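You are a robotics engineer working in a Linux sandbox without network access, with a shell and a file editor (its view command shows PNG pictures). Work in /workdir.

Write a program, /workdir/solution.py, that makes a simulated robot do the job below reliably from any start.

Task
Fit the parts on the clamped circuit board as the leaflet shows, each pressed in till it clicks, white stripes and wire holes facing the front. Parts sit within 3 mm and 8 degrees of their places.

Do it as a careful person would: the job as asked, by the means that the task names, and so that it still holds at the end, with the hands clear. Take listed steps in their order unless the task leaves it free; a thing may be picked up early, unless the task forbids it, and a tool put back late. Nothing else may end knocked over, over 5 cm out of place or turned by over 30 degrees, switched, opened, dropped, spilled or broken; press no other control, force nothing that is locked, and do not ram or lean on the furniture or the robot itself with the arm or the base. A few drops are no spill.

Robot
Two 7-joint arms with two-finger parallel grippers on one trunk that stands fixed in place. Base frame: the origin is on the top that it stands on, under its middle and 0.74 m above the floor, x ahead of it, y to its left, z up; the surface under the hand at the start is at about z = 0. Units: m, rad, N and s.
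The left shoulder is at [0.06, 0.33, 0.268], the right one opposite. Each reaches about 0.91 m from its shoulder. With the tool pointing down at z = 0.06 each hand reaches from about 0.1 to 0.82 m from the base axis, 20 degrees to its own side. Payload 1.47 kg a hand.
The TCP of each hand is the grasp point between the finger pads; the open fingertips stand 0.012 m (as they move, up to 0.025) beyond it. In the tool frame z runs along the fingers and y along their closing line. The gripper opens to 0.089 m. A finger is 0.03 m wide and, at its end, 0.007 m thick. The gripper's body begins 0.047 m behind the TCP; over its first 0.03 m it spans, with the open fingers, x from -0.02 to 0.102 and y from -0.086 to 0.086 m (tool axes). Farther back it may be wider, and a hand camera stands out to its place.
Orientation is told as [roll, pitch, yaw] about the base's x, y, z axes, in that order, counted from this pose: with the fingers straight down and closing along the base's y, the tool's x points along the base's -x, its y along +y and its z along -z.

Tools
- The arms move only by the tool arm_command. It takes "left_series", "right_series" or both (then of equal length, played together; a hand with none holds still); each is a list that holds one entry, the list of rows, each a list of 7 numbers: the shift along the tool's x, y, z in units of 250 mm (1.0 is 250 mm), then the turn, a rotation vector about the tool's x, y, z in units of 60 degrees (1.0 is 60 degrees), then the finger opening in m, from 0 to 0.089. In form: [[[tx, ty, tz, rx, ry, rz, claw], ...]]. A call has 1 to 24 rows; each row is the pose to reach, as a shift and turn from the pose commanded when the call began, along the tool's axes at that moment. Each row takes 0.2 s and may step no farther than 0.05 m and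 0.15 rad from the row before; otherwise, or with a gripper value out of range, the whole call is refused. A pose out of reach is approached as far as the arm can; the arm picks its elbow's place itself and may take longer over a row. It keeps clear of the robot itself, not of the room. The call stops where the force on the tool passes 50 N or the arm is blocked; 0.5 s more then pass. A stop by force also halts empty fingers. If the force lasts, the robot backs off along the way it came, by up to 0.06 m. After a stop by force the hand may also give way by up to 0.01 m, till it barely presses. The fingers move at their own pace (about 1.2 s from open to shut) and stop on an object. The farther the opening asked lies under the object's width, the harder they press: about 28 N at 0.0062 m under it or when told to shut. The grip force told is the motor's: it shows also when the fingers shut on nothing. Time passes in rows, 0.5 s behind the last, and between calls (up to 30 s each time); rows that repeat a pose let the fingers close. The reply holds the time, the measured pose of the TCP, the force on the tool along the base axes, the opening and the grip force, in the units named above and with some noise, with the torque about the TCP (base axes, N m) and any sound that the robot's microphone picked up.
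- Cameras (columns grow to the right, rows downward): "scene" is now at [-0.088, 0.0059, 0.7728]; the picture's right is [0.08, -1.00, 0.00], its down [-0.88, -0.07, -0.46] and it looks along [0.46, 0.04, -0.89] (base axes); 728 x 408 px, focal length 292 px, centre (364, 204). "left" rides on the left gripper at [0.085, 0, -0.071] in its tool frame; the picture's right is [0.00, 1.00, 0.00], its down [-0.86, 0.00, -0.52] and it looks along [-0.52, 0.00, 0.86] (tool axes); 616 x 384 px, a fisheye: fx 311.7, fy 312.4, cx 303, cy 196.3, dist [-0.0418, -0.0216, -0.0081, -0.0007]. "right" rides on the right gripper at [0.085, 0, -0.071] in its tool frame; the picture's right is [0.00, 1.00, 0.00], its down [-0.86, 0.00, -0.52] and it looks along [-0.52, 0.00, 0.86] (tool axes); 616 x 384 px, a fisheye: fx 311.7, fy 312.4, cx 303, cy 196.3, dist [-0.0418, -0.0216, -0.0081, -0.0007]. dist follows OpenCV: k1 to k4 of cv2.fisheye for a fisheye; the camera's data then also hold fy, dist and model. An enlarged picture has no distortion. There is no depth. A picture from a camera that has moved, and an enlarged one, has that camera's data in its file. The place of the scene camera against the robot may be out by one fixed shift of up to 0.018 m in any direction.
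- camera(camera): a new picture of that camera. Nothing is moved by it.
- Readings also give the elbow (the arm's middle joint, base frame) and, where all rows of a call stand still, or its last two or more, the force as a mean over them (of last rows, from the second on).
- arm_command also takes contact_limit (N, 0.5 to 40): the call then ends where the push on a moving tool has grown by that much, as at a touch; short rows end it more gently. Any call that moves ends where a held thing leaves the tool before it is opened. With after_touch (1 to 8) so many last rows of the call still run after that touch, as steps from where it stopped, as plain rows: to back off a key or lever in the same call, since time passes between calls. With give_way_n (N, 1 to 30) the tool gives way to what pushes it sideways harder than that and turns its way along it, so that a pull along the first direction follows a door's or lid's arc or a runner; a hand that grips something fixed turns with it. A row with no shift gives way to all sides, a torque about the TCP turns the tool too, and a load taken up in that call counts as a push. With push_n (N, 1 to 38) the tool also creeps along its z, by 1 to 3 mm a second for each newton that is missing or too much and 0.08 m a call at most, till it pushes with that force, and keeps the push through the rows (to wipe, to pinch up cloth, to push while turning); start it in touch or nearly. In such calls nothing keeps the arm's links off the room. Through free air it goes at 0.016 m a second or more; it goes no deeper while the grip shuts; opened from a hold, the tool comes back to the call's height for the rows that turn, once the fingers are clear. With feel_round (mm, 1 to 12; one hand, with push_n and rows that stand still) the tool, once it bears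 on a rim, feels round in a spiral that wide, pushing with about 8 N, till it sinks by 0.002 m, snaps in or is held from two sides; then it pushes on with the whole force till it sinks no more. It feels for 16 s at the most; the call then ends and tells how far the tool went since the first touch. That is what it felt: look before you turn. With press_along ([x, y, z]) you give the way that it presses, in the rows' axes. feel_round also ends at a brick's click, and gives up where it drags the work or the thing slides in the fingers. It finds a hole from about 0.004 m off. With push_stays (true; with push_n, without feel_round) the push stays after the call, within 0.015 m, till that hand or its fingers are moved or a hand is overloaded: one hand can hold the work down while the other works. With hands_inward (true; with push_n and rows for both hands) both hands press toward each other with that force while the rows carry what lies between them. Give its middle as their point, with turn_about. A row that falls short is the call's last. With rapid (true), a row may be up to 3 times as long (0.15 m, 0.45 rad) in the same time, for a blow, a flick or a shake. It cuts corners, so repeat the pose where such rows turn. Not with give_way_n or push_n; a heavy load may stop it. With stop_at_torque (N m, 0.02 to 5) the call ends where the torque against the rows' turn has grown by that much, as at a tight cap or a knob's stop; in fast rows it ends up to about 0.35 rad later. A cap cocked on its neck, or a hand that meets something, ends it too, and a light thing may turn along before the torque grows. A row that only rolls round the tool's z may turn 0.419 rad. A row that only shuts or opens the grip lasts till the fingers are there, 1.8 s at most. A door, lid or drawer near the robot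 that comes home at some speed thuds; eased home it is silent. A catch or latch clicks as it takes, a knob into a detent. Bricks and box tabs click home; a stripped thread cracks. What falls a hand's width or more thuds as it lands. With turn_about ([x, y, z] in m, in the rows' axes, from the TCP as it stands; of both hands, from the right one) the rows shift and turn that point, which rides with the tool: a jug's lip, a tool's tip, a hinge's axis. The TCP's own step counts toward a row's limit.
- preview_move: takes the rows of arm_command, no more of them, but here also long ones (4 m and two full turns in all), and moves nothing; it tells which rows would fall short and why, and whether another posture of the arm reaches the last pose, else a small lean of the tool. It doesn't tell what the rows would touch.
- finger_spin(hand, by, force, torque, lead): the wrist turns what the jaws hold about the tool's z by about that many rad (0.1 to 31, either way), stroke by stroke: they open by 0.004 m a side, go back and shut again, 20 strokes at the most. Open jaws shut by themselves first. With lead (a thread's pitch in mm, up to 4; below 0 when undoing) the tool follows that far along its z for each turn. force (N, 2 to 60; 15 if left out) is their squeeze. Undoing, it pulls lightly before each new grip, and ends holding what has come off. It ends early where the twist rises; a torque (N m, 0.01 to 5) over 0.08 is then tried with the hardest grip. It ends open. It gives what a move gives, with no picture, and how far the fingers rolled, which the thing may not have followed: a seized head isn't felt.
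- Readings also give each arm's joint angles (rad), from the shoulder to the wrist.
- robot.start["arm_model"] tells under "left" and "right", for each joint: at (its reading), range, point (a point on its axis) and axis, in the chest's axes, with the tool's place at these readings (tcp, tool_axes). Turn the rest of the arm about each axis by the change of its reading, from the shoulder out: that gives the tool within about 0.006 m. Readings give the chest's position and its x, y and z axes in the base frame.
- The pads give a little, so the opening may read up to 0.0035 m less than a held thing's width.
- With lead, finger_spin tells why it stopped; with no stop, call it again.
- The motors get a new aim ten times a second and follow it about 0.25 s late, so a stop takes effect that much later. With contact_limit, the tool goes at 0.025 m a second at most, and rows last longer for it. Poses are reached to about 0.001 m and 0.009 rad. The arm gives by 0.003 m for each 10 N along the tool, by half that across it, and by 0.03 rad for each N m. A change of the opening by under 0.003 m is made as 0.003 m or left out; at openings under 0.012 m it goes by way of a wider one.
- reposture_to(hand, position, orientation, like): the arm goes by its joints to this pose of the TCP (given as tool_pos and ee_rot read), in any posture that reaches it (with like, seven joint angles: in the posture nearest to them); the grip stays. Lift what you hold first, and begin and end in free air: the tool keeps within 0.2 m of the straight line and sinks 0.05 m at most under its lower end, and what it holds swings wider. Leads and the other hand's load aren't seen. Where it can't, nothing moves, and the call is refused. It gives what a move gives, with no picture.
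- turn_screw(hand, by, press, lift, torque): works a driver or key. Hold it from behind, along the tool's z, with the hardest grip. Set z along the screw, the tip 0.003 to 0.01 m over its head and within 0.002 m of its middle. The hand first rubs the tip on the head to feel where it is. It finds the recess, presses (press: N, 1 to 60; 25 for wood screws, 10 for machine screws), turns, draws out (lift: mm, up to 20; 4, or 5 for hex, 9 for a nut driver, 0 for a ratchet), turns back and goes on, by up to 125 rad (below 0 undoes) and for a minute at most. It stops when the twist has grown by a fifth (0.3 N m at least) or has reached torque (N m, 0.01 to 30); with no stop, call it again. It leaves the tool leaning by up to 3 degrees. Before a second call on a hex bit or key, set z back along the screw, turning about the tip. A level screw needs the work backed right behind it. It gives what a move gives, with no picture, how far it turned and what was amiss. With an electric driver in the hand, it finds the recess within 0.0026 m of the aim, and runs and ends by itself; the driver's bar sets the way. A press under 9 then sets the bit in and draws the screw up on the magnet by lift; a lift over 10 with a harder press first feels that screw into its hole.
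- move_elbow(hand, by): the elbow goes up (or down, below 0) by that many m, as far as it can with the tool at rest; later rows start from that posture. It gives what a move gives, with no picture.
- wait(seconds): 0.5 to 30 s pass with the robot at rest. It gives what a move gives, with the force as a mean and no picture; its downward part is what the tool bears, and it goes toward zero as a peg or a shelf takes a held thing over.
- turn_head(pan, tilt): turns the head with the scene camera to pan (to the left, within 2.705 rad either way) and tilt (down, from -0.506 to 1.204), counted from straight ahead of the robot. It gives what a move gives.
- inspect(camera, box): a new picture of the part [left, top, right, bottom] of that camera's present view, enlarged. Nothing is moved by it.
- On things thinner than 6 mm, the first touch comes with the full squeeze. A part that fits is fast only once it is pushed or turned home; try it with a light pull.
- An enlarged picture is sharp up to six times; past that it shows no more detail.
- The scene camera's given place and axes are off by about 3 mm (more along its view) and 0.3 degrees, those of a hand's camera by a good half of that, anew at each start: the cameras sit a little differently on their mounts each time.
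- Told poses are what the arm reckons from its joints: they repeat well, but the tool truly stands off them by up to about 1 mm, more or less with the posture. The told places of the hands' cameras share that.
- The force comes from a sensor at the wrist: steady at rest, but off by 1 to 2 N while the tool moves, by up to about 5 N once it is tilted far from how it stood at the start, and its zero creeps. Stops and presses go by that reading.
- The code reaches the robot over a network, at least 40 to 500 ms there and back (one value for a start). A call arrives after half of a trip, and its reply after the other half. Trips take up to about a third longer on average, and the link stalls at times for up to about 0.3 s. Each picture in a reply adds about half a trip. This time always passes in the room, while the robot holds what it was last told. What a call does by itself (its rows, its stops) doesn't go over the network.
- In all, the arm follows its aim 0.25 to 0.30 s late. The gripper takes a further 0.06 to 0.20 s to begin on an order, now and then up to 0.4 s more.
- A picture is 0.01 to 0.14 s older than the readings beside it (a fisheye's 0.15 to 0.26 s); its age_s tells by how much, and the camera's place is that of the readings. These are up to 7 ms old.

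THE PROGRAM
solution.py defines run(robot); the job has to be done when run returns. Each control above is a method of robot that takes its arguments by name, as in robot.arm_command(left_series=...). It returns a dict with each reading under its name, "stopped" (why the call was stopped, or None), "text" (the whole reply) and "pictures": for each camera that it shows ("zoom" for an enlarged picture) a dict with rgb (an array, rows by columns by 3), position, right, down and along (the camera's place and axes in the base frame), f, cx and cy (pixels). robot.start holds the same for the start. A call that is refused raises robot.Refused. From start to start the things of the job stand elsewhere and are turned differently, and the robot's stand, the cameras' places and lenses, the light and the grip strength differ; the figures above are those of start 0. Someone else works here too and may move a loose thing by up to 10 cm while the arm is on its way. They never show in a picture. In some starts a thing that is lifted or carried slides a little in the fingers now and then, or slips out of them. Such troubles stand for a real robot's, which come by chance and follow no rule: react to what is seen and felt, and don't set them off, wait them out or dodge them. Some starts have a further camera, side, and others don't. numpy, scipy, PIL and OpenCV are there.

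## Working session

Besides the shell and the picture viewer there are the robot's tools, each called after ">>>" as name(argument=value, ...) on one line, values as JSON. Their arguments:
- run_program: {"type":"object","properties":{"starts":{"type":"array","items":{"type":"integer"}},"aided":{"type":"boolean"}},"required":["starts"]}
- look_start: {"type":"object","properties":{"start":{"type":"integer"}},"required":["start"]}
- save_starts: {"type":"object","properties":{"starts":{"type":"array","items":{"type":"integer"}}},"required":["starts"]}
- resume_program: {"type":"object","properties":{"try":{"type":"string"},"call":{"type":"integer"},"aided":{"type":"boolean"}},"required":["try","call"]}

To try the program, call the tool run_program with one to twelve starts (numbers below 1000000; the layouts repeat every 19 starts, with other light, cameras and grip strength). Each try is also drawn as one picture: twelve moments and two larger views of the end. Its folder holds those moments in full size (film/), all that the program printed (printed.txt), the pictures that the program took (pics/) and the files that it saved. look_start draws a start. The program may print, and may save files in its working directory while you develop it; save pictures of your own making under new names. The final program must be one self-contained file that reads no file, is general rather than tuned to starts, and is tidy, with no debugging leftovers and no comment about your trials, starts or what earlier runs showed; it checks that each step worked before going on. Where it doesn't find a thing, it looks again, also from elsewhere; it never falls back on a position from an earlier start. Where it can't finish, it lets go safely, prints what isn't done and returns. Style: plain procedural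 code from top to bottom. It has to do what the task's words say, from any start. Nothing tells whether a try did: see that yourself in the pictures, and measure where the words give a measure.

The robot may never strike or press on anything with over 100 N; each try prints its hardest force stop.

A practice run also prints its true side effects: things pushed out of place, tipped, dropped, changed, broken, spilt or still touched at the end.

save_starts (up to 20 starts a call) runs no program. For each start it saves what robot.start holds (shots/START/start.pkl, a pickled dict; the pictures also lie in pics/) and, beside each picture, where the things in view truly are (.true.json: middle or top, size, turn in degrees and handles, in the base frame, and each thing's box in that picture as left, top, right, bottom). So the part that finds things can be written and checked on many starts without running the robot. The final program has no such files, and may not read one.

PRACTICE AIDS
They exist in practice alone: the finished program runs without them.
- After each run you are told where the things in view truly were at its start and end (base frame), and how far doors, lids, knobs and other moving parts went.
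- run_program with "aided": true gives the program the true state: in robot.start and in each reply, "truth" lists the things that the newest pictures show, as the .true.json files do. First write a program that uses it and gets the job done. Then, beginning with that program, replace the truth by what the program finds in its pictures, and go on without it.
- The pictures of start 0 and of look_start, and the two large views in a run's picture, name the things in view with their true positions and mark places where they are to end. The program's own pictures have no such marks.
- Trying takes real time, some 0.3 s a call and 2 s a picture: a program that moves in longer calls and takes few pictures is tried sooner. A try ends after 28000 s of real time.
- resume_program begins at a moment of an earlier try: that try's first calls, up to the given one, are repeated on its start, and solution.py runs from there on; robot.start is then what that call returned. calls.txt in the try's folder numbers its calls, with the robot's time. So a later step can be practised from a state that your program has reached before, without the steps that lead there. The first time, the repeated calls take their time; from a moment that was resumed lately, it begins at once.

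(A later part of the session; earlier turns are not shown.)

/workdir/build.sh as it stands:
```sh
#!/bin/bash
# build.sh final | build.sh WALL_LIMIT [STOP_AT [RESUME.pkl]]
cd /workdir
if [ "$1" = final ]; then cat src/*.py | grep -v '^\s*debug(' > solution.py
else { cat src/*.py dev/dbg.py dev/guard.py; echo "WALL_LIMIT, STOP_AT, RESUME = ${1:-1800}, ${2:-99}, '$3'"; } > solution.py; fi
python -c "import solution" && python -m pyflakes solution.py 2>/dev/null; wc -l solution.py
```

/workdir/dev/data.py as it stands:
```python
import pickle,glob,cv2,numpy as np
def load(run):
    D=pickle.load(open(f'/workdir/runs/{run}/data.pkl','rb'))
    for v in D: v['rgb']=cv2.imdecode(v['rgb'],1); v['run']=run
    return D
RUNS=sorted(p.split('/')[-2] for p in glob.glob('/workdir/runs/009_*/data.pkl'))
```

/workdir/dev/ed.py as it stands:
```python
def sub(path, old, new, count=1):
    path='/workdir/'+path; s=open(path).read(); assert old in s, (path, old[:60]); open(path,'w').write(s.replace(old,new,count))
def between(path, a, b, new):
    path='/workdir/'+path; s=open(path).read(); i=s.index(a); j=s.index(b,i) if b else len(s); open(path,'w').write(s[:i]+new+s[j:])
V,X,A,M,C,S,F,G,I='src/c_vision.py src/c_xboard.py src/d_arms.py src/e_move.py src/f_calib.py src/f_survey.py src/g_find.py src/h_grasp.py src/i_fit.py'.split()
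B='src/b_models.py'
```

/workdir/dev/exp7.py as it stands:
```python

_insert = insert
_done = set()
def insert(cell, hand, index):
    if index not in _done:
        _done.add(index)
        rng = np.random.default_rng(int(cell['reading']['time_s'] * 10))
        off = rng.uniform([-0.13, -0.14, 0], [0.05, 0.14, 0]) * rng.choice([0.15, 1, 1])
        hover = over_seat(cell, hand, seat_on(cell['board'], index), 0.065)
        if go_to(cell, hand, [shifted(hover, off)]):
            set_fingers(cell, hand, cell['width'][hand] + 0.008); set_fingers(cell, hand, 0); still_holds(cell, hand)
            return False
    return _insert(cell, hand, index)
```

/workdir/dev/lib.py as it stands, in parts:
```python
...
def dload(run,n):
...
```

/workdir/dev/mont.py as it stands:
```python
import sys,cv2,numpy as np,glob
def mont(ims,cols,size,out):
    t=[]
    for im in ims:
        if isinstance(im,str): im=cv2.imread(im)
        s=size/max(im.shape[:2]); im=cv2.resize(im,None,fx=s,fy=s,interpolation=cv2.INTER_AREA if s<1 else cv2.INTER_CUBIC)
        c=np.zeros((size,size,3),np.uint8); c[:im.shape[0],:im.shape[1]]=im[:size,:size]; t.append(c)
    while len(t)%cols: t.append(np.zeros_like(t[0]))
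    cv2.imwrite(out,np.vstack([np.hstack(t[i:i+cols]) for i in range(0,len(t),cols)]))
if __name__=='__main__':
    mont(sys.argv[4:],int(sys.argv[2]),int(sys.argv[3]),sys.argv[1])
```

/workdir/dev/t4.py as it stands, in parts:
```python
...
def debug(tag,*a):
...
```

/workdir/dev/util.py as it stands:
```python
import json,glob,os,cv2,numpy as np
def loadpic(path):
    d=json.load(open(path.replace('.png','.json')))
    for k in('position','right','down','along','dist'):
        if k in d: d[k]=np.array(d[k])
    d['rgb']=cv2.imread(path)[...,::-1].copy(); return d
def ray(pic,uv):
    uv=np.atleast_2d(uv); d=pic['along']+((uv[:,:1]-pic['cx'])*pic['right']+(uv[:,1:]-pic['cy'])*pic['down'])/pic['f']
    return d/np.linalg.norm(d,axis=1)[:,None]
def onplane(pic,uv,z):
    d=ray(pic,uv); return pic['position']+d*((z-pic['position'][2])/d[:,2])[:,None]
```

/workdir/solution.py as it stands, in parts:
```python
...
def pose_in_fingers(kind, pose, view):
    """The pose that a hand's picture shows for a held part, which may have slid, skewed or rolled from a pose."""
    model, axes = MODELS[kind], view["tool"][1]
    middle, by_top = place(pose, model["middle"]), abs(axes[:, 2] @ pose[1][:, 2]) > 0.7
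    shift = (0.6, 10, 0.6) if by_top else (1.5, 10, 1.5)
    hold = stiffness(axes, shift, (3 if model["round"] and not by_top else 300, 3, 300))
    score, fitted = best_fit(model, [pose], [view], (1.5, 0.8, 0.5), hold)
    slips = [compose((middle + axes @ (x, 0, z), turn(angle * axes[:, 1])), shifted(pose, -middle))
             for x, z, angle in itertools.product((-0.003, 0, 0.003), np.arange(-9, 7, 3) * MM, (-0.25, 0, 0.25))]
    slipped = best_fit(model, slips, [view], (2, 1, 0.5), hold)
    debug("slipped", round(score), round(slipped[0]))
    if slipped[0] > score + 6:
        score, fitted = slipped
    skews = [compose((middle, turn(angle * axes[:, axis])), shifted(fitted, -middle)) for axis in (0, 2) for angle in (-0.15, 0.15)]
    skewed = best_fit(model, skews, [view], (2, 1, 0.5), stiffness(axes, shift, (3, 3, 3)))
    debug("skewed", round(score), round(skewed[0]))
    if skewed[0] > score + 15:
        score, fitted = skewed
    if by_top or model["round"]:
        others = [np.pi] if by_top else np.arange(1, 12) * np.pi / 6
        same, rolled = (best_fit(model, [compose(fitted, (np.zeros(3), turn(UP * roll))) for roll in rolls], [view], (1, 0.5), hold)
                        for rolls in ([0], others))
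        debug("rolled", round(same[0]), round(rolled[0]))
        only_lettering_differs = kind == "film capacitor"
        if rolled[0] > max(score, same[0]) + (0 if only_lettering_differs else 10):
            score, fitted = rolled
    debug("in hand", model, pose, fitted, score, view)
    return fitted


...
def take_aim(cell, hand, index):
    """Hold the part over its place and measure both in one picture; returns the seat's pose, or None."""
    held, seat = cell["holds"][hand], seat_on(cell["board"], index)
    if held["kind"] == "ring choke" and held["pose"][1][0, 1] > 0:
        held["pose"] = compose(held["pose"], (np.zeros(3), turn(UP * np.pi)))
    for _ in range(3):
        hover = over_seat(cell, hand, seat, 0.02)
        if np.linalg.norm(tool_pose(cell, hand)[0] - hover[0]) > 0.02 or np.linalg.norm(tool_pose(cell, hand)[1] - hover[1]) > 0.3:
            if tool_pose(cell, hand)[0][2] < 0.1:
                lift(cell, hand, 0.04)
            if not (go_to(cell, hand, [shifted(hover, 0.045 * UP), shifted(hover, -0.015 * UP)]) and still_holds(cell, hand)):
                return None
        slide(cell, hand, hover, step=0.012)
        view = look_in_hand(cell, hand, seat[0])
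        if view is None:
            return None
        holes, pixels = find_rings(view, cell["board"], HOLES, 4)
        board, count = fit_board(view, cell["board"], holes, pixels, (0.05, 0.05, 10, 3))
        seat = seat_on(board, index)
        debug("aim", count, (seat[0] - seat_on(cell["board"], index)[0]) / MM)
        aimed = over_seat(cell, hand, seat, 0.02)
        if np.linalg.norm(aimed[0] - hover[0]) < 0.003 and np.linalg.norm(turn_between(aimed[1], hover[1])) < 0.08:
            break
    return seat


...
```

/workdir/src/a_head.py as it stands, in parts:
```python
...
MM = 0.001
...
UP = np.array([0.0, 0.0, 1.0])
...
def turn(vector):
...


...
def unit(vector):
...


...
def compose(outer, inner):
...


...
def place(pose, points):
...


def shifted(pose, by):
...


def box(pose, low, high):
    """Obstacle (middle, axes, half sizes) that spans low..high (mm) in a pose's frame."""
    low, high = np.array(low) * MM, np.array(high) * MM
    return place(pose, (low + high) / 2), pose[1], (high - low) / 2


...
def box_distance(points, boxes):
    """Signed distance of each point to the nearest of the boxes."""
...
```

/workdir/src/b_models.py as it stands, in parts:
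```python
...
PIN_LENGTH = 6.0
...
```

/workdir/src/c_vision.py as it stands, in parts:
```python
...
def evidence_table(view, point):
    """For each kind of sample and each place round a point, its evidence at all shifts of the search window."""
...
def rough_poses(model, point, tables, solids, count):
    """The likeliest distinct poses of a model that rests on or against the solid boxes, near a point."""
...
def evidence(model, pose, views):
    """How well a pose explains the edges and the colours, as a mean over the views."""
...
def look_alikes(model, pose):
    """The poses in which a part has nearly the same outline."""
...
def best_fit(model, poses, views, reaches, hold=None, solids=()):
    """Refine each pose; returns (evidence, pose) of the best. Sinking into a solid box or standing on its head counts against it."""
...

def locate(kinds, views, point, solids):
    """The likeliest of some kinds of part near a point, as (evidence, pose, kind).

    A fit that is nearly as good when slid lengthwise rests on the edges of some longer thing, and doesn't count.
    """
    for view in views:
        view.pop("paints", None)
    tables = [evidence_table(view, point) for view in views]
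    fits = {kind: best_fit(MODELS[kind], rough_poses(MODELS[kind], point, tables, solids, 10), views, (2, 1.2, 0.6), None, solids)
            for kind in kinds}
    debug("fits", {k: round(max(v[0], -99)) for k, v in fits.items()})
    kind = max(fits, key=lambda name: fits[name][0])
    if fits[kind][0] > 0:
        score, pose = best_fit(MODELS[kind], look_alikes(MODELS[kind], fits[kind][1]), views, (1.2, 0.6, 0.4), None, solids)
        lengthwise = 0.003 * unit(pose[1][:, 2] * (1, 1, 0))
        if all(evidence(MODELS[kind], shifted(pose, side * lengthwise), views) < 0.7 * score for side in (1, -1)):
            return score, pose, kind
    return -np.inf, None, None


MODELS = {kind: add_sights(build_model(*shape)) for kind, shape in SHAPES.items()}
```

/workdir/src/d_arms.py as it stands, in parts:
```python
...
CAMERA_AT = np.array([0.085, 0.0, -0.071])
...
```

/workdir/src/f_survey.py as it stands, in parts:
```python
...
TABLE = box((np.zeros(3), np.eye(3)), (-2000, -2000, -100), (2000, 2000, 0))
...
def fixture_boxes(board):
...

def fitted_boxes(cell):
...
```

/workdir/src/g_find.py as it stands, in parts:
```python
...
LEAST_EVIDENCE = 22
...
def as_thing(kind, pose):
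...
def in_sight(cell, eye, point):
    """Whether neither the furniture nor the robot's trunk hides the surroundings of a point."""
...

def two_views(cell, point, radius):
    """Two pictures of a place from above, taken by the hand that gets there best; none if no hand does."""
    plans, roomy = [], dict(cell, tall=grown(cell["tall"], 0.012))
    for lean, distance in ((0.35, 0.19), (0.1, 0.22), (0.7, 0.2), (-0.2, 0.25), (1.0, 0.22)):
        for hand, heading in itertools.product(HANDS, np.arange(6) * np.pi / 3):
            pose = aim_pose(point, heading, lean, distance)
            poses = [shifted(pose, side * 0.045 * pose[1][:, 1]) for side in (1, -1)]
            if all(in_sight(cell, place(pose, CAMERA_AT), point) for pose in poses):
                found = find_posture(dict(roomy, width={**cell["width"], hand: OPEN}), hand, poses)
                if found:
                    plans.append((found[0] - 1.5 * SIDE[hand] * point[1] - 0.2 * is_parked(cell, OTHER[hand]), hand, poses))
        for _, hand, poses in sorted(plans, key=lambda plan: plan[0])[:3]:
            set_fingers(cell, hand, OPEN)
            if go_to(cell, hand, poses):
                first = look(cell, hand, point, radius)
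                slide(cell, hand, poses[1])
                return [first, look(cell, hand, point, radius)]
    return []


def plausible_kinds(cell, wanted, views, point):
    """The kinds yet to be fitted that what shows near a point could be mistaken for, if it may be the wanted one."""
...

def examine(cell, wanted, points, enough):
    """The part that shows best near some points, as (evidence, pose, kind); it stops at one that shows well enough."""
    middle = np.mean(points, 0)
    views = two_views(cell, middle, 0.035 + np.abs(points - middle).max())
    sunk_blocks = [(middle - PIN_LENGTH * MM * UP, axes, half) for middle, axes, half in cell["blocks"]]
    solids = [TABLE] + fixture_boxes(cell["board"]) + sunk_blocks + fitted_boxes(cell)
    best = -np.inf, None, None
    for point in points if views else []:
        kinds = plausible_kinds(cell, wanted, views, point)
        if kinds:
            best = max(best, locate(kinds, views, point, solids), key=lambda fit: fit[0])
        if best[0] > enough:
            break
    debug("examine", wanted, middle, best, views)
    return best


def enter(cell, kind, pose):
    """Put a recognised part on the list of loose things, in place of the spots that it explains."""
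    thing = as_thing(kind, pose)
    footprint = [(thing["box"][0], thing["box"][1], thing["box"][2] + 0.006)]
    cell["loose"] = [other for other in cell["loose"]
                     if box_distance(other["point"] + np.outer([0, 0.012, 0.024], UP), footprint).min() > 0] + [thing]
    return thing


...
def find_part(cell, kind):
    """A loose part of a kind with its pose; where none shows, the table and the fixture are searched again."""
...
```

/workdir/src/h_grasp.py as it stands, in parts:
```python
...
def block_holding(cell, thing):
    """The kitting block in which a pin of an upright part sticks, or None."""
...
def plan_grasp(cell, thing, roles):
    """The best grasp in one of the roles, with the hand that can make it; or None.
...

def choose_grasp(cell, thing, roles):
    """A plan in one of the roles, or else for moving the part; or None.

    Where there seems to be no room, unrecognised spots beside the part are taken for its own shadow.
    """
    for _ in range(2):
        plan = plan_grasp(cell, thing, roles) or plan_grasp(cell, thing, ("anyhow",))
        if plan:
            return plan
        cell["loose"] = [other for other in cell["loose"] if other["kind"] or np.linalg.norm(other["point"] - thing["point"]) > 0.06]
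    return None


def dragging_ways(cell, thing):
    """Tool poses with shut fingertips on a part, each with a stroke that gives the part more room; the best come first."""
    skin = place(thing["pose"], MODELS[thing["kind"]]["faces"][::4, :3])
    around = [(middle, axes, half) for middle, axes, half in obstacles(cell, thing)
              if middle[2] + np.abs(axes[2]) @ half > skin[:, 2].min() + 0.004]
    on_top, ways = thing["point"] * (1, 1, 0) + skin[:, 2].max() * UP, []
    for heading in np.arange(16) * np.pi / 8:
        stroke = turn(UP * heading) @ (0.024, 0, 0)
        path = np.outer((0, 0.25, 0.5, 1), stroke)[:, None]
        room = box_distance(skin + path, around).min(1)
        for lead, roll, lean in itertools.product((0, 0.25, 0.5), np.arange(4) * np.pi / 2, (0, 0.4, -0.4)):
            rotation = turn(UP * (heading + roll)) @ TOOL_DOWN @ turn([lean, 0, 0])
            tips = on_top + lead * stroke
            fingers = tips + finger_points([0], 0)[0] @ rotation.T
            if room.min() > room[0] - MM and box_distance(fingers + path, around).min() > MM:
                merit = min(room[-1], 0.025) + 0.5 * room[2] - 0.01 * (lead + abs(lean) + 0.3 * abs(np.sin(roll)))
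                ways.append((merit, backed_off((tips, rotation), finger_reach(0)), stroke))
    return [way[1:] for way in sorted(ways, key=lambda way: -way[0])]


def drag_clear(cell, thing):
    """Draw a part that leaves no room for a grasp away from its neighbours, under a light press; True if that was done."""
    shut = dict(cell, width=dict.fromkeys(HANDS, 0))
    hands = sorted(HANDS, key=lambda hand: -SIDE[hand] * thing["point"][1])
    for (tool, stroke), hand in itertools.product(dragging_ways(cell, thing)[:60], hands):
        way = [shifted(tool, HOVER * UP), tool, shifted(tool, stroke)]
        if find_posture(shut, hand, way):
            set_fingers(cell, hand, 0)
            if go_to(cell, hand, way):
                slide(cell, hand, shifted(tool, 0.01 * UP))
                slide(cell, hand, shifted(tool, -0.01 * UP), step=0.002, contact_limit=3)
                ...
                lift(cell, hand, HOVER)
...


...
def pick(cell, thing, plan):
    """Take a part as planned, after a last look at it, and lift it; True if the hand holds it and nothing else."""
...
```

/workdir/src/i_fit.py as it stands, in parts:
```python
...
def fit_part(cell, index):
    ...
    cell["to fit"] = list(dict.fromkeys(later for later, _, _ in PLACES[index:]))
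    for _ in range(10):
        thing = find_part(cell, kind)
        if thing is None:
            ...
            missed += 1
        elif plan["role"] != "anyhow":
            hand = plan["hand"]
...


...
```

View /workdir/pics/m.png

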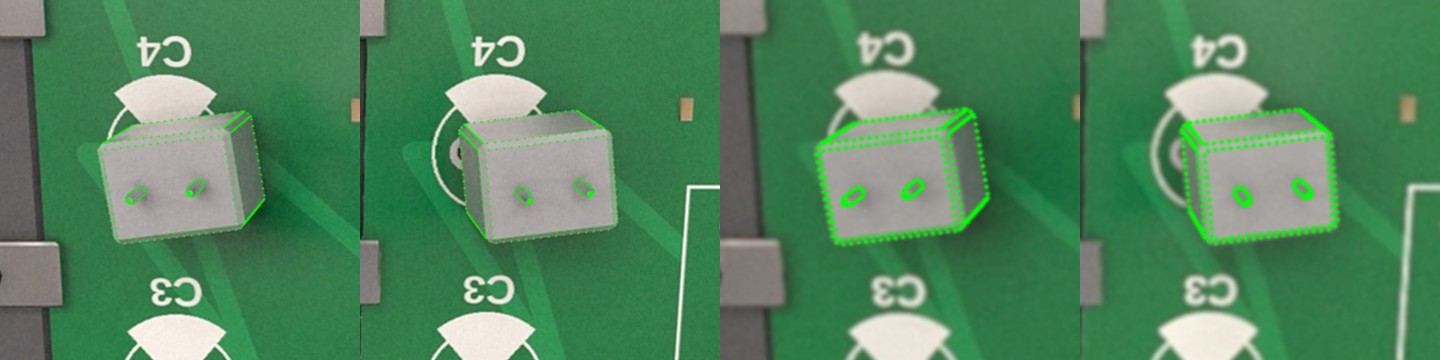

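```bash
cd /workdir; export OMP_NUM_THREADS=1 OPENBLAS_NUM_THREADS=1; python - <<'E'
import sys; sys.path.insert(0,'dev')
from ed import *
between(G,'def choose_grasp','def dragging_ways','''def pass_over(cell, thing):
    """For a part that seems to have no room: take unrecognised spots beside it for its shadow, or else give it up."""
    kept = [other for other in cell["loose"] if other["kind"] or np.linalg.norm(other["point"] - thing["point"]) > 0.06]
    if len(kept) == len(cell["loose"]):
        thing["tried"].add(thing["kind"])
    cell["loose"] = kept


''')
sub(G,'''    for (tool, stroke), hand in itertools.product(dragging_ways(cell, thing)[:60], hands):''','''    for (tool, stroke), hand in itertools.product([] if block_holding(cell, thing) else dragging_ways(cell, thing)[:60], hands):''')
between(I,'    for _ in range(10):\n        thing = find_part','        elif plan["role"] != "anyhow":','''    for _ in range(14):
        thing = find_part(cell, kind)
        if thing is None:
            return False
        plan = missed % 3 < 2 and plan_grasp(cell, thing, ("top", "foot")) or plan_grasp(cell, thing, ("anyhow",))
        debug("plan", kind, plan and {k: v for k, v in plan.items() if k not in ("tool", "way", "rocking")})
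        if (plan is None or missed >= 3) and drag_clear(cell, thing):
            missed = 0
        elif plan is None:
            pass_over(cell, thing)
        elif not pick(cell, thing, plan):
            missed += 1
''')
sub(F,'''def two_views(cell, point, radius):
    """Two pictures of a place from above, taken by the hand that gets there best; none if no hand does."""''','''def shows_face(eye, point, normal):
    """Whether a face at a point, or the one opposite, is turned well toward an eye."""
    return abs(unit(eye - point) @ normal) > 0.4


def two_views(cell, point, radius, normal=UP):
    """Two pictures of a face at a place, taken by the hand that gets there best; none if no hand does."""''')
sub(F,'''            if all(in_sight(cell, place(pose, CAMERA_AT), point) for pose in poses):
''','''            eyes = [place(pose, CAMERA_AT) for pose in poses]
            if all(in_sight(cell, eye, point) and shows_face(eye, point, normal) for eye in eyes):
''')
between(F,'def examine','def enter','''def unrivalled(fits):
    """Those of the fits (evidence, pose, kind) whose place is not taken by a better one."""
    things = [as_thing(kind, pose) for _, pose, kind in fits]
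    return [fit for fit, thing in zip(fits, things)
            if box_distance(thing["point"], [other["box"] for rival, other in zip(fits, things) if rival[0] > fit[0]]) > 0.006]


def examine(cell, wanted, points, enough):
    """The wanted part if it shows near some points, else the one that shows best, as (evidence, pose, kind).

    The search stops at a part that shows well enough. A terminal whose wire holes can't be judged gets a look from the side.
    """
    middle = np.mean(points, 0)
    views = two_views(cell, middle, 0.035 + np.abs(points - middle).max())
    sunk_blocks = [(middle - PIN_LENGTH * MM * UP, axes, half) for middle, axes, half in cell["blocks"]]
    solids = [TABLE] + fixture_boxes(cell["board"]) + sunk_blocks + fitted_boxes(cell)
    fits = []
    for point in points if views else []:
        fits += locate(plausible_kinds(cell, wanted, views, point), views, point, solids)
        if fits and fits[-1][0] > enough:
            break
    score, pose, kind = max(unrivalled(fits), key=lambda fit: (fit[2] == wanted and fit[0] > LEAST_EVIDENCE, fit[0]),
                            default=(-np.inf, None, None))
    debug("examine", wanted, middle, (score, pose, kind), views)
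    if kind == wanted and "terminal" in kind and not any(shows_face(view["at"], pose[0], pose[1][:, 1]) for view in views):
        views = two_views(cell, place(pose, MODELS[kind]["middle"]), 0.035, pose[1][:, 1]) or views
        score, pose = best_fit(MODELS[kind], look_alikes(MODELS[kind], pose), views, (1.2, 0.6, 0.4), None, solids)
        debug("examine", wanted, middle, (score, pose, kind), views)
    return score, pose, kind


''')
between(V,'def locate','MODELS = ','''def locate(kinds, views, point, solids):
    """The likeliest of some kinds of part near a point, as a list that holds (evidence, pose, kind) or nothing.

    A fit that is nearly as good when slid lengthwise rests on the edges of some longer thing, and doesn't count.
    """
    if not kinds:
        return []
    for view in views:
        view.pop("paints", None)
    tables = [evidence_table(view, point) for view in views]
    fits = {kind: best_fit(MODELS[kind], rough_poses(MODELS[kind], point, tables, solids, 10), views, (2, 1.2, 0.6), None, solids)
            for kind in kinds}
    debug("fits", {k: round(max(v[0], -99)) for k, v in fits.items()})
    kind = max(fits, key=lambda name: fits[name][0])
    if fits[kind][0] > 0:
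        score, pose = best_fit(MODELS[kind], look_alikes(MODELS[kind], fits[kind][1]), views, (1.2, 0.6, 0.4), None, solids)
        lengthwise = 0.003 * unit(pose[1][:, 2] * (1, 1, 0))
        if all(evidence(MODELS[kind], shifted(pose, side * lengthwise), views) < 0.7 * score for side in (1, -1)):
            return [(score, pose, kind)]
    return []


''')
E
cat dev/story.py | head -50; grep -n "choose_grasp" src/*; cat src/c_xboard.py src/f_calib.py | head -100
```

```text
import sys,re,glob
for run in sorted(glob.glob(f'/workdir/runs/{sys.argv[1]}')):
    L=open(run+'/log.txt').read().split('\n'); parts=[]; 
    for i,l in enumerate(L):
        w=l.split()
        if len(w)<2 or not w[0].isdigit(): continue
        t=w[1]
        if t=='=====': parts.append([f"{w[2]}:{w[3][:4]}@{w[0]}"]); continue
        if not parts: continue
        p=parts[-1]
        if t=='examine': p.append('e' if '-> None' in l else 'E'+re.search(r'-> \D+ (-?\d+)',l)[1])
        elif t=='map': p.append('MAP')
        elif t=='plan': m=re.search(r"'role': '(\w+)', 'hand': '(\w)",l); p.append(m[1][:3]+m[2].upper()+('!' if "'stuck': True" in l else '') if m else 'NOPLAN')
        elif t=='close' and (abs(float(re.findall(r'-?[\d.]+',l.split('[')[-1])[-1]))>3): p.append('short')
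        elif t=='grip' and not float(w[-3])-.004<float(w[-2])<float(w[-3])+.0025: p.append('badgrip')
        elif t=='depth': p.append(f'd{float(w[-1]):.1f}')
        elif t=='hop': p.append('h'+w[2])
        elif t=='step' and w[-1]=='True': p.append('CLICK')
        elif t=='felt' and ('snap' in l or 'click' in l): p.append('fCLICK')
        elif t in('LOST','refused','rocked'): p.append(t)
        elif t=='put': p.append('put')
        elif t=='no': p.append('no'+w[2])
        elif t=='in': p.append('i'+w[5][:-2])
    print('##',run.split('_start')[1])
    for p in parts:
        s=' '.join(p)
        if len(sys.argv)>2 or not re.fullmatch(r'\S+ (e |E-?\d+ )*(any\w put (e |E\d+ )*)?(foo|top)\w (i\d+ )+d\S+ h0 CLICK',s): print('  ',re.sub(r'( e){3,}',lambda m:f' e*{len(m[0])//2}',s))


# ---------------------------------------------------------------- finding the board

def flatten(view, pose, half, pitch):
    """The picture as it lies in a pose's x-y plane, within half sizes (mm), at so many mm a pixel."""
    x, y = np.meshgrid(np.arange(-half[0], half[0] + pitch / 2, pitch), np.arange(-half[1], half[1] + pitch / 2, pitch))
    pixels = project(view, place(pose, np.stack([x, y, 0 * x], -1) * MM))
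    return sample(view["rgb"], pixels), in_picture(view, pixels)


def peak_near(scores, middle, reach):
    """Place (column, row; interpolated) and height of the highest score within a reach of a pixel."""
    low = np.round(middle).astype(int) - reach
    patch = scores[low[1]:low[1] + 2 * reach + 1, low[0]:low[0] + 2 * reach + 1]
    row, column = np.add(np.unravel_index(patch[1:-1, 1:-1].argmax(), (2 * reach - 1,) * 2), 1)
    before, after = patch[[row, row - 1], [column - 1, column]], patch[[row, row + 1], [column + 1, column]]
    fine = 0.5 * (after - before) / np.maximum(2 * patch[row, column] - before - after, 1e-6)
    return low + (column, row) + np.clip(fine, -1, 1), patch[row, column]


def find_rings(view, board, holes, reach, yaws=(0.0,)):
    """The holes whose solder rings show, and their pixels; the board may be off by a reach (mm)."""
    pitch = 0.25 if reach < 10 else 0.5
    half = np.array([125, 65]) + reach
    flat, inside = flatten(view, board, half, pitch)
    grid = np.arange(-3.5, 3.6, pitch)
    radius = np.hypot(grid, grid[:, None])
    ring = (np.clip(2 * (radius - 1.2), 0, 1) * np.clip(2 * (3.05 - radius), 0, 1)).astype(np.float32)
    scores = cv2.matchTemplate(flat[..., 0].astype(np.float32), ring, cv2.TM_CCOEFF_NORMED)
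    scores = np.pad(scores, len(grid) // 2) * cv2.erode(inside.astype(np.uint8), np.ones(ring.shape, np.uint8))
    broad, span = np.maximum(cv2.dilate(scores, np.ones((3, 3), np.uint8)), 0) ** 2, int(reach / pitch)
    best = -1, None
    for yaw in yaws:
        spots = np.round(((holes @ turn(UP * yaw).T)[:, :2] / MM + half) / pitch).astype(int)
        total = sum(broad[y - span:y + span + 1, x - span:x + span + 1] for x, y in spots)
        if total.max() > best[0]:
            best = total.max(), spots - span + np.unravel_index(total.argmax(), total.shape)[::-1]
    peaks = [peak_near(scores, spot, int(1.5 / pitch) + 1) for spot in best[1]]
    good = np.array([height > 0.65 for _, height in peaks])
    found = np.array([(*(spot * pitch - half), 0) for spot, _ in peaks]) * MM
    return holes[good], project(view, place(board, found[good]))


def fit_board(view, board, holes, pixels, hold):
    """The level board pose that puts holes at their pixels; hold ties its x, y, z and yaw to the given pose."""
    def posed(change):
        return board[0] + change[:3] * MM, turn(UP * change[3] / 100) @ board[1]

    def misses(change):
        points = place(posed(change), holes)
        scale = np.linalg.norm(points - view["at"], axis=1, keepdims=True) / view["f"] / MM
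        return np.concatenate([((project(view, points) - pixels) * scale).ravel(), change * hold])

    fit = least_squares(misses, np.zeros(4), loss="soft_l1", f_scale=0.15)
    return posed(fit.x), int((np.hypot(*fit.fun[:-4].reshape(-1, 2).T) < 0.5).sum())


# ---------------------------------------------------------------- finding a hand camera's true place

def finger_model(width):
    """Shape of the fingers' ends in the tool frame."""
    tip, solids = finger_reach(width) / MM, []
    for side, (half, end, inner, outer, corner) in itertools.product((1, -1), ((14.6, -1, 0, 2, 2.4), (15.9, -0.3, 2, 6.85, 3))):
        solids.append(("black", np.array([
            (flank * (half - corner + corner * np.sin(angle)), side * (width / 2 / MM + y), z + way * corner * (np.cos(angle) - 1))
            for flank in (1, -1) for y in (inner, outer) for angle in np.radians([0, 30, 60, 90])
            for z, way in ((tip + end, 1), (tip - 38, -1))])))
    model = build_model(solids)
    x, y, z = model["edges"][:, :3].T / MM
    model["edges"] = model["edges"][(z > tip - 25) & ~((x > 0) & (np.abs(y) > width / 2 / MM + 5) & (z < tip - 8))]
    return model


def find_mount(views):
    """The place of a hand's camera in the tool frame, judged by the fingers in its pictures."""
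    model = finger_model(views[0]["width"])
    views = [dict(view, at=place(invert(view["tool"]), view["at"]), axes=view["tool"][1].T @ view["axes"]) for view in views]
    hold = np.diag([0, 0, 0, 1e3, 1e3, 1e3])

    def strength(pose):
        edges = visible_edges(model, views[0]["at"] - pose[0])
        return sum(find_edges(view, pose, edges, 0.4 * MM)[3] @ edges[2] for view in views)

    starts = np.array(list(itertools.product((-4, 0, 4), repeat=3))) * MM
    pose = max((refine(model, (start, np.eye(3)), views, (2.5, 1.2, 0.6), hold) for start in starts), key=strength)
    return views[0]["at"] - pose[0]
```

```bash
cd /workdir/dev; export OMP_NUM_THREADS=1 OPENBLAS_NUM_THREADS=1; cat > t7.py <<'E'
from lib import *
import re,os
out=[]
for run in sorted(glob.glob('/workdir/runs/0[34]*')):
    if not os.path.exists(run+'/log.txt'): continue
    for l in open(run+'/log.txt'):
        m=re.search(r'examine d(\d+) .*-> (\w+ terminal) (\d+)',l)
        if not m or int(m[3])<22: continue
        try: d=dload(os.path.basename(run),int(m[1]))
        except Exception: continue
        M=MODELS[d['kind']]; pose=d['pose']; V=d['views']
        dot=max(abs(unit(v['at']-pose[0])@pose[1][:,1]) for v in V); sg=np.sign(unit(V[0]['at']-pose[0])@pose[1][:,1]+unit(V[1]['at']-pose[0])@pose[1][:,1])
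        a=best_fit(M,[pose],V,(0.6,0.4))[0]; b=best_fit(M,[compose(pose,(np.zeros(3),turn(UP*np.pi)))],V,(0.6,0.4))[0]
        out.append((round(a-b),round(dot,2),int(sg),d['kind'][:4],round(a),os.path.basename(run),m[1]))
out.sort(); print(len(out)); 
for o in out[:22]: print(*o)
E
time python t7.py
```

```text
191
0 0.29 1 outp 70 048_start4 021
1 0.29 -1 main 75 048_start3 009
4 0.25 -1 outp 49 048_start3 017
5 0.24 1 outp 71 048_start4 017
5 0.24 1 outp 72 048_start4 015
5 0.25 1 outp 73 048_start4 027
5 0.33 1 main 61 038_start62 005
6 0.24 1 outp 69 048_start4 019
6 0.24 1 outp 71 048_start4 025
6 0.24 1 outp 71 048_start4 029
6 0.24 1 outp 73 048_start4 031
6 0.25 1 outp 73 048_start4 023
8 0.3 1 main 62 038_start62 009
10 0.2 -1 outp 67 048_start6 014
10 0.32 -1 outp 79 038_start73 008
10 0.34 1 main 57 038_start62 007
11 0.22 -1 outp 74 038_start61 010
12 0.28 -1 outp 76 039_start98 011
12 0.31 -1 main 80 048_start2 006
13 0.26 -1 main 79 038_start62 017
13 0.36 1 main 76 048_start6 006
14 0.3 -1 main 78 048_start4 006
real	0m21.426s
user	0m18.897s
sys	0m2.289s
```

```bash
cd /workdir/dev; export OMP_NUM_THREADS=1 OPENBLAS_NUM_THREADS=1; cat > t8.py <<'E'
import re,glob,os,collections
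out=collections.defaultdict(list)
for run in sorted(glob.glob('/workdir/runs/04[68]*')):
    kind=None; L=open(run+'/log.txt').read().split('\n'); top=False
    for i,l in enumerate(L):
        w=l.split()
        if len(w)<2: continue
        if w[1]=='=====': kind=' '.join(w[3:w.index('t')])
        if w[1]=='rolled':
            bytop=not any(' taking ' in x for x in L[i:i+3])
            out[kind,bytop].append(int(w[2])-int(w[3]))
for k,v in sorted(out.items()): print(k,sorted(v))
E
python t8.py
```

```text
('bulk capacitor', False) [-3, -2, 1, 2, 2, 2, 3, 5, 6, 6, 6, 6, 6, 6, 7, 7, 9, 10, 10, 11, 11, 14, 22, 22]
('bulk capacitor', True) [-2, -2, -2, -2, -1, 0, 1, 2, 3, 4, 4, 9, 9, 9, 10, 10, 10, 10, 10, 11, 12, 12, 13, 14, 16, 20, 20, 21, 24, 26, 50, 55, 59, 61]
('dimming module', True) [3, 4, 5, 5, 5, 5, 5, 6, 7, 7, 9, 11, 12]
('film capacitor', True) [-5, -4, -4, -4, -4, -4, -4, -3, 3, 3, 3, 3, 3, 4, 4, 4, 4, 4, 4, 4, 4, 4, 5]
('mains terminal', True) [-2, -2, -2, -1, -1, 29, 39, 46, 48, 48, 49, 49, 53]
('output capacitor', False) [-5, 1, 1, 2, 3, 3, 3, 4, 5, 5, 6, 7, 7, 7, 7, 8, 8, 8, 8, 9, 9, 10, 12, 13, 21, 21, 25, 31]
('output capacitor', True) [2, 3, 5, 5, 5, 6, 7, 7, 7, 7, 7, 8, 8, 8, 9, 9, 10, 10, 12, 12, 12, 12, 13, 15, 16, 17, 18, 30, 32, 40]
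('output terminal', True) [-3, 4, 30, 32, 33, 34, 34, 34, 35, 36, 36]
('ring choke', True) [-1, 0, 0, 0, 0, 0, 0, 1, 1, 1, 1, 2, 2]
('transformer', True) [5, 5, 5, 7, 7, 7, 7, 9, 9, 9]
('transistor cooler', True) [61, 62, 103, 106, 107, 108, 108, 108, 110, 112, 113, 115, 119, 119, 121]
```

```bash
cd /workdir/dev; export OMP_NUM_THREADS=1 OPENBLAS_NUM_THREADS=1; sed -e 's/(\\w+ terminal)/((?:bulk|output) capacitor)/' -e 's/<22/<45/' -e "s/0\[34\]\*/0[34][689]*/" t7.py > t9.py; time python t9.py
```

```text
196
4 0.23 -1 bulk 95 038_start66 060
4 0.65 1 bulk 90 048_start2 074
5 0.45 -1 outp 75 048_start3 046
9 0.2 -1 outp 54 046_start103 024
10 0.14 -1 outp 62 046_start101 051
11 0.04 1 outp 68 048_start2 038
11 0.15 -1 bulk 58 046_start101 081
11 0.23 -1 bulk 100 046_start106 060
11 0.29 -1 bulk 100 039_start96 046
11 0.29 -1 outp 56 046_start106 035
11 0.43 -1 outp 75 038_start73 024
12 0.21 -1 outp 76 048_start2 036
12 0.21 1 outp 78 046_start101 056
12 0.27 -1 outp 85 038_start73 030
12 0.28 -1 outp 74 038_start70 023
12 0.3 -1 outp 75 038_start69 035
12 0.37 1 outp 72 038_start63 035
12 0.38 -1 bulk 54 038_start64 081
12 0.38 1 outp 74 048_start6 043
12 0.51 -1 bulk 92 048_start2 089
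12 0.8 1 bulk 99 038_start64 083
13 0.24 -1 outp 79 038_start64 026
real	0m21.005s
user	0m18.594s
sys	0m2.355s
```

```bash
cd /workdir; export OMP_NUM_THREADS=1 OPENBLAS_NUM_THREADS=1; python - <<'E'
import sys; sys.path.insert(0,'dev')
from ed import *
sub(F,'''def shows_face(eye, point, normal):
    """Whether a face at a point, or the one opposite, is turned well toward an eye."""
    return abs(unit(eye - point) @ normal) > 0.4


def two_views(cell, point, radius, normal=UP):
    """Two pictures of a face at a place, taken by the hand that gets there best; none if no hand does."""''','''def two_views(cell, point, radius, axis=UP):
    """Two pictures of a place, roughly along an axis, taken by the hand that gets there best; none if no hand does."""''')
sub(F,'shows_face(eye, point, normal) for','abs(unit(eye - point) @ axis) > 0.4 for')
sub(F,'''def examine(cell''','''def front_in_doubt(kind, pose, views):
    """Whether a part with a white stripe or with wire holes looks nearly as likely when turned back to front."""
    model = MODELS[kind]
    return (model["round"] or "terminal" in kind) and evidence(model, pose, views) < evidence(model, rolled(pose, np.pi), views) + 11


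def examine(cell''')
sub(F,"A terminal whose wire holes can't be judged gets a look from the side.","If its front is in doubt, it gets a further look from that side.")
sub(F,'''    if kind == wanted and "terminal" in kind and not any(shows_face(view["at"], pose[0], pose[1][:, 1]) for view in views):
        views = two_views(cell, place(pose, MODELS[kind]["middle"]), 0.035, pose[1][:, 1]) or views
''','''    if kind == wanted and score > LEAST_EVIDENCE and front_in_doubt(kind, pose, views):
        views += two_views(cell, place(pose, MODELS[kind]["middle"]), 0.035, pose[1][:, 1])
''')
sub('/workdir/src/a_head.py','''def box(pose''','''def rolled(pose, angle):
    """A pose turned about its own z axis."""
    return pose[0], pose[1] @ turn(UP * angle)


def box(pose''')
sub(G,'''        same, rolled = (best_fit(model, [compose(fitted, (np.zeros(3), turn(UP * roll))) for roll in rolls], [view], (1, 0.5), hold)
                        for rolls in ([0], others))
        debug("rolled", round(same[0]), round(rolled[0]))''','''        same, other = (best_fit(model, [rolled(fitted, roll) for roll in rolls], [view], (1, 0.5), hold) for rolls in ([0], others))
        debug("rolled", round(same[0]), round(other[0]))''')
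sub(G,'''        if rolled[0] > max(score, same[0]) + (0 if only_lettering_differs else 10):
            score, fitted = rolled''','''        if other[0] > max(score, same[0]) + (0 if only_lettering_differs else 10):
            score, fitted = other''')
sub(I,'compose(held["pose"], (np.zeros(3), turn(UP * np.pi)))','rolled(held["pose"], np.pi)')
E
./build.sh 4000; cat dev/exp7.py >> solution.py; sed -i "s/int(cell\['reading'\]\['time_s'\] \* 10))/int(cell['reading']['time_s'] * 10))/" dev/exp7.py; sed -n '110,118p' runs/048_start3/calls.txt; sed -n '189,197p' runs/048_start4/calls.txt;  sed -n '290,297p' runs/048_start5/calls.txt
```

```text
2190 solution.py
110 186.6 s reposture_to
111 188.0 s arm_command
112 189.7 s arm_command
113 192.9 s reposture_to
114 195.3 s reposture_to
115 196.7 s wait
116 197.0 s camera
117 197.6 s inspect
118 199.6 s arm_command
189 310.6 s reposture_to
190 312.2 s arm_command
191 313.4 s arm_command
192 316.4 s reposture_to
193 318.6 s reposture_to
194 319.7 s wait
195 319.8 s camera
196 320.2 s inspect
197 322.3 s arm_command
290 455.4 s reposture_to
291 456.9 s arm_command
292 458.3 s arm_command
293 460.4 s reposture_to
294 462.6 s reposture_to
295 463.7 s wait
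296 463.7 s camera
297 464.1 s inspectTraceback (most recent call last):
  File "<stdin>", line 25, in <module>
  File "/workdir/dev/ed.py", line 2, in sub
    path='/workdir/'+path; s=open(path).read(); assert old in s, (path, old[:60]); open(path,'w').write(s.replace(old,new,count))
                             ~~~~^^^^^^
FileNotFoundError: [Errno 2] No such file or directory: '/workdir//workdir/src/a_head.py'
```

```bash
cd /workdir; export OMP_NUM_THREADS=1 OPENBLAS_NUM_THREADS=1; python - <<'E'
import sys; sys.path.insert(0,'dev')
from ed import *
sub('src/a_head.py','''def box(pose''','''def rolled(pose, angle):
    """A pose turned about its own z axis."""
    return pose[0], pose[1] @ turn(UP * angle)


def box(pose''')
sub(G,'''        same, rolled = (best_fit(model, [compose(fitted, (np.zeros(3), turn(UP * roll))) for roll in rolls], [view], (1, 0.5), hold)
                        for rolls in ([0], others))
        debug("rolled", round(same[0]), round(rolled[0]))''','''        same, other = (best_fit(model, [rolled(fitted, roll) for roll in rolls], [view], (1, 0.5), hold) for rolls in ([0], others))
        debug("rolled", round(same[0]), round(other[0]))''')
sub(G,'''        if rolled[0] > max(score, same[0]) + (0 if only_lettering_differs else 10):
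            score, fitted = rolled''','''        if other[0] > max(score, same[0]) + (0 if only_lettering_differs else 10):
            score, fitted = other''')
sub(I,'compose(held["pose"], (np.zeros(3), turn(UP * np.pi)))','rolled(held["pose"], np.pi)')
E
grep -n "rolled" src/*.py | cut -c1-150; ./build.sh 3000 1 /workdir/runs/048_start3/cell0.pkl
```

```text
src/a_head.py:63:def rolled(pose, angle):
src/g_find.py:82:    return (model["round"] or "terminal" in kind) and evidence(model, pose, views) < evidence(model, rolled(pose, np.pi), views) + 11
src/h_grasp.py:316:    """The pose that a hand's picture shows for a held part, which may have slid, skewed or rolled from a pose."""
src/h_grasp.py:335:        same, other = (best_fit(model, [rolled(fitted, roll) for roll in rolls], [view], (1, 0.5), hold) for rolls in ([0], others)
src/h_grasp.py:336:        debug("rolled", round(same[0]), round(other[0]))
src/i_fit.py:64:        held["pose"] = rolled(held["pose"], np.pi)
2194 solution.py
```

>>> resume_program(try="048_start3", call=117, aided=true)

```text
start 3: the program ran to its end; ended at 337 s after 90 calls; force stops 0; side effects: none; picture: runs/049_start3/film.png
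truly, at the start (base frame, m): mains terminal middle [0.162, 0.021, 0.007], turned 16.0 degrees; film capacitor middle [0.258, -0.473, 0.006], turned -115.0 degrees; ring choke middle [0.416, 0.283, 0.009], turned -41.0 degrees; dimming module middle [0.496, -0.363, 0.008], turned 7.0 degrees; bulk capacitor middle [0.119, -0.07, 0.011], turned 144.0 degrees; bulk capacitor middle [0.391, 0.085, 0.011], turned 2.0 degrees; power transformer middle [0.394, -0.204, 0.017], turned 34.0 degrees; transistor cooler middle [0.397, -0.072, 0.008], turned -86.0 degrees; output capacitor middle [0.156, -0.054, 0.008], turned -177.0 degrees; output capacitor middle [0.364, -0.153, 0.008], turned 130.0 degrees; output terminal middle [0.319, -0.459, 0.007], turned 47.0 degrees; leaflet middle [0.548, 0.0, 0.133], turned -86.0 degrees; board carton middle [0.61, -0.55, 0.06], turned -86.0 degrees; right kitting block middle [0.27, -0.33, 0.006], turned -90.0 degrees; left kitting block middle [0.27, 0.23, 0.006], turned -90.0 degrees
truly, at the end (base frame, m): mains terminal middle [0.246, 0.042, 0.03], turned -90.0 degrees; film capacitor middle [0.258, -0.473, 0.006], turned -115.0 degrees; ring choke middle [0.416, 0.283, 0.009], turned -41.0 degrees; dimming module middle [0.496, -0.363, 0.008], turned 7.0 degrees; bulk capacitor middle [0.119, -0.07, 0.011], turned 144.0 degrees; bulk capacitor middle [0.391, 0.085, 0.011], turned 2.0 degrees; power transformer middle [0.394, -0.204, 0.017], turned 34.0 degrees; transistor cooler middle [0.397, -0.072, 0.008], turned -86.0 degrees; output capacitor middle [0.156, -0.054, 0.008], turned -177.0 degrees; output capacitor middle [0.364, -0.153, 0.008], turned 130.0 degrees; output terminal middle [0.319, -0.459, 0.007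], turned 47.0 degrees; left kitting block middle [0.27, 0.23, 0.006], turned -90.0 degrees; leaflet middle [0.548, 0.0, 0.133], turned -86.0 degrees; right kitting block middle [0.27, -0.33, 0.006], turned -90.0 degrees
ABORTED stop at part
```

```bash
cd /workdir; ./build.sh 3000 2 /workdir/runs/048_start4/cell1.pkl
```

```text
2194 solution.py
```

>>> resume_program(try="048_start4", call=196, aided=true)

```text
start 4: the program ran to its end; ended at 1140 s after 397 calls; force stops 0; side effects: none; picture: runs/050_start4/film.png
truly, at the start (base frame, m): mains terminal middle [0.281, 0.133, 0.007], turned -177.0 degrees; film capacitor middle [0.284, 0.068, 0.006], turned 100.0 degrees; ring choke middle [0.198, 0.268, 0.009], turned 132.0 degrees; dimming module middle [0.118, -0.091, 0.008], turned 124.0 degrees; bulk capacitor middle [0.532, 0.426, 0.011], turned 139.0 degrees; power transformer middle [0.226, 0.074, 0.017], turned 63.0 degrees; transistor cooler middle [0.208, 0.185, 0.008], turned -162.0 degrees; output capacitor middle [0.509, -0.239, 0.008], turned -41.0 degrees; output capacitor middle [0.249, -0.219, 0.008], turned 78.0 degrees; output terminal middle [0.491, -0.026, 0.007], turned 46.0 degrees; left kitting block middle [0.37, 0.43, 0.006], turned -90.0 degrees; right kitting block middle [0.37, -0.13, 0.006], turned -90.0 degrees; leaflet middle [0.675, 0.153, 0.133], turned -95.0 degrees; board carton middle [0.71, -0.35, 0.06], turned -86.0 degrees; emptied bin middle [0.705, 0.67, 0.038], turned -93.0 degrees
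truly, at the end (base frame, m): mains terminal middle [0.346, 0.242, 0.03], turned -90.0 degrees; film capacitor middle [0.283, 0.068, 0.006], turned 100.0 degrees; ring choke middle [0.198, 0.268, 0.009], turned 132.0 degrees; dimming module middle [0.118, -0.091, 0.008], turned 124.0 degrees; bulk capacitor middle [0.532, 0.426, 0.011], turned 139.0 degrees; bulk capacitor middle [0.13, 0.419, 0.011], turned 6.0 degrees; power transformer middle [0.226, 0.074, 0.017], turned 63.0 degrees; transistor cooler middle [0.208, 0.185, 0.008], turned -162.0 degrees; output capacitor middle [0.509, -0.239, 0.008], turned -41.0 degrees; output capacitor middle [0.249, -0.219, 0.008], turned 78.0 degrees; output terminal middle [0.294, 0.027, 0.007], turned 70.0 degrees; left kitting block middle [0.37, 0.43, 0.006], turned -90.0 degrees
['output terminal', 'dimming module', 'film capacitor', 'output capacitor', 'output capacitor', 'ring choke', 'transistor cooler', 'transformer', 'bulk capacitor', 'bulk capacitor']
```

```bash
cd /workdir; ./build.sh 3000 2 /workdir/runs/048_start5/cell1.pkl
```

```text
2194 solution.py
```

>>> resume_program(try="048_start5", call=297, aided=true)

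```text
start 5: the program ran to its end; ended at 657 s after 117 calls; force stops 0; side effects: none; picture: runs/051_start5/film.png
truly, at the start (base frame, m): mains terminal middle [0.133, 0.23, 0.007], turned -90.0 degrees; film capacitor middle [0.053, -0.22, 0.006], turned -92.0 degrees; ring choke middle [0.361, 0.231, 0.013], turned 32.0 degrees; dimming module middle [0.239, -0.31, 0.008], turned 51.0 degrees; bulk capacitor middle [0.407, 0.314, 0.011], turned -170.0 degrees; bulk capacitor middle [0.135, 0.102, 0.011], turned -9.0 degrees; power transformer middle [0.317, -0.061, 0.019], turned 136.0 degrees; transistor cooler middle [0.413, 0.444, 0.008], turned -151.0 degrees; output capacitor middle [0.393, -0.248, 0.008], turned -109.0 degrees; output capacitor middle [0.41, 0.088, 0.008], turned -173.0 degrees; output terminal middle [0.371, 0.129, 0.007], turned -39.0 degrees; left kitting block middle [0.27, 0.38, 0.006], turned -90.0 degrees; emptied bin middle [0.605, 0.62, 0.038], turned -93.0 degrees; leaflet middle [0.556, 0.166, 0.133], turned -92.0 degrees; right kitting block middle [0.27, -0.18, 0.006], turned -90.0 degrees
truly, at the end (base frame, m): mains terminal middle [0.246, 0.192, 0.03], turned -90.0 degrees; film capacitor middle [0.053, -0.22, 0.006], turned -92.0 degrees; ring choke middle [0.361, 0.231, 0.013], turned 32.0 degrees; dimming module middle [0.239, -0.31, 0.008], turned 51.0 degrees; bulk capacitor middle [0.407, 0.314, 0.011], turned -170.0 degrees; bulk capacitor middle [0.135, 0.102, 0.011], turned -9.0 degrees; power transformer middle [0.317, -0.061, 0.019], turned 136.0 degrees; transistor cooler middle [0.413, 0.444, 0.008], turned -151.0 degrees; output capacitor middle [0.393, -0.248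, 0.008], turned -109.0 degrees; output capacitor middle [0.41, 0.088, 0.008], turned -173.0 degrees; output terminal middle [0.246, 0.004, 0.03], turned -90.0 degrees; right kitting block middle [0.27, -0.18, 0.006], turned -90.0 degrees; leaflet middle [0.556, 0.166, 0.133], turned -92.0 degrees; left kitting block middle [0.27, 0.38, 0.006], turned -90.0 degrees
ABORTED stop at part
```

```bash
cd /workdir; for r in 049 050 051; do python dev/story.py "$r*" all; grep -h -E 'dragged' runs/$r*/log.txt; done
```

```text
## 3
   0:main@0 e MAP E73 E83 fooR i60 i68 d-0.2 h0 CLICK
## 4
   1:outp@0 e MAP E66 E56 NOPLAN E73 NOPLAN E71 E66 NOPLAN E43 E30 NOPLAN E96 E88 E142 E102 E91 E77 E177 E15 E22 MAP e E79 E72 E12 e E24 MAP E72 E59 NOPLAN E70 E69 NOPLAN E70 NOPLAN E77 NOPLAN E74 NOPLAN E61 NOPLAN E66 NOPLAN E71 NOPLAN E65 NOPLAN E62 NOPLAN
54 dragged left [-0.    -0.024  0.   ] [ 0.     0.389 -0.921] [ -0.126   1.123 -16.752] [-0.8  4.   4.9]
79 dragged left [-0.    -0.024  0.   ] [ 0.     0.389 -0.921] [ -0.064   4.302 -17.272] [-2.6  9.5 11.6]
101 dragged right [-0.009  0.022  0.   ] [ 0.149 -0.36  -0.921] [ 0.301  1.649 -4.647] [ 0.5 -0.8  5.2]
265 dragged left [-0.009 -0.022  0.   ] [ 0.149  0.36  -0.921] [ -0.212   0.592 -12.931] [ 0.2  0.2 -0.2]
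284 dragged left [-0.009 -0.022  0.   ] [ 0.149  0.36  -0.921] [ -0.125  -0.576 -13.82 ] [ 0.3  0.3 -0.2]
297 dragged left [-0.017 -0.017  0.   ] [ 0.  0. -1.] [-0.066 -0.14  -1.366] [ 0.6  0.1 -0.3]
310 dragged left [-0.022 -0.009  0.   ] [ 0.  0. -1.] [-0.086 -0.831  1.455] [0.1 2.7 7.6]
323 dragged left [-0.017 -0.017  0.   ] [ 0.  0. -1.] [ 0.2   -1.219  0.703] [ 0.4  0.4 -0.1]
336 dragged left [-0.017 -0.017  0.   ] [ 0.  0. -1.] [-0.511 -0.131  1.061] [ 0.1  0.2 -0.4]
349 dragged left [-0.017 -0.017  0.   ] [ 0.  0. -1.] [0.202 0.669 1.058] [ 0.5  0.3 -0.4]
362 dragged left [-0.022 -0.009  0.   ] [ 0.  0. -1.] [ 0.236 -0.968  2.615] [0.4 2.5 8.6]
375 dragged left [-0.017 -0.017  0.   ] [ 0.  0. -1.] [-0.613 -0.527  0.668] [ 0.6  0.1 -0.4]
388 dragged left [-0.022 -0.009  0.   ] [ 0.  0. -1.] [ 0.59  -1.509  1.978] [0.6 2.6 9.4]
## 5
   1:outp@0 e MAP E38 E42 anyR put E79 fooL i38 i46 d-0.8 h0 CLICK
```

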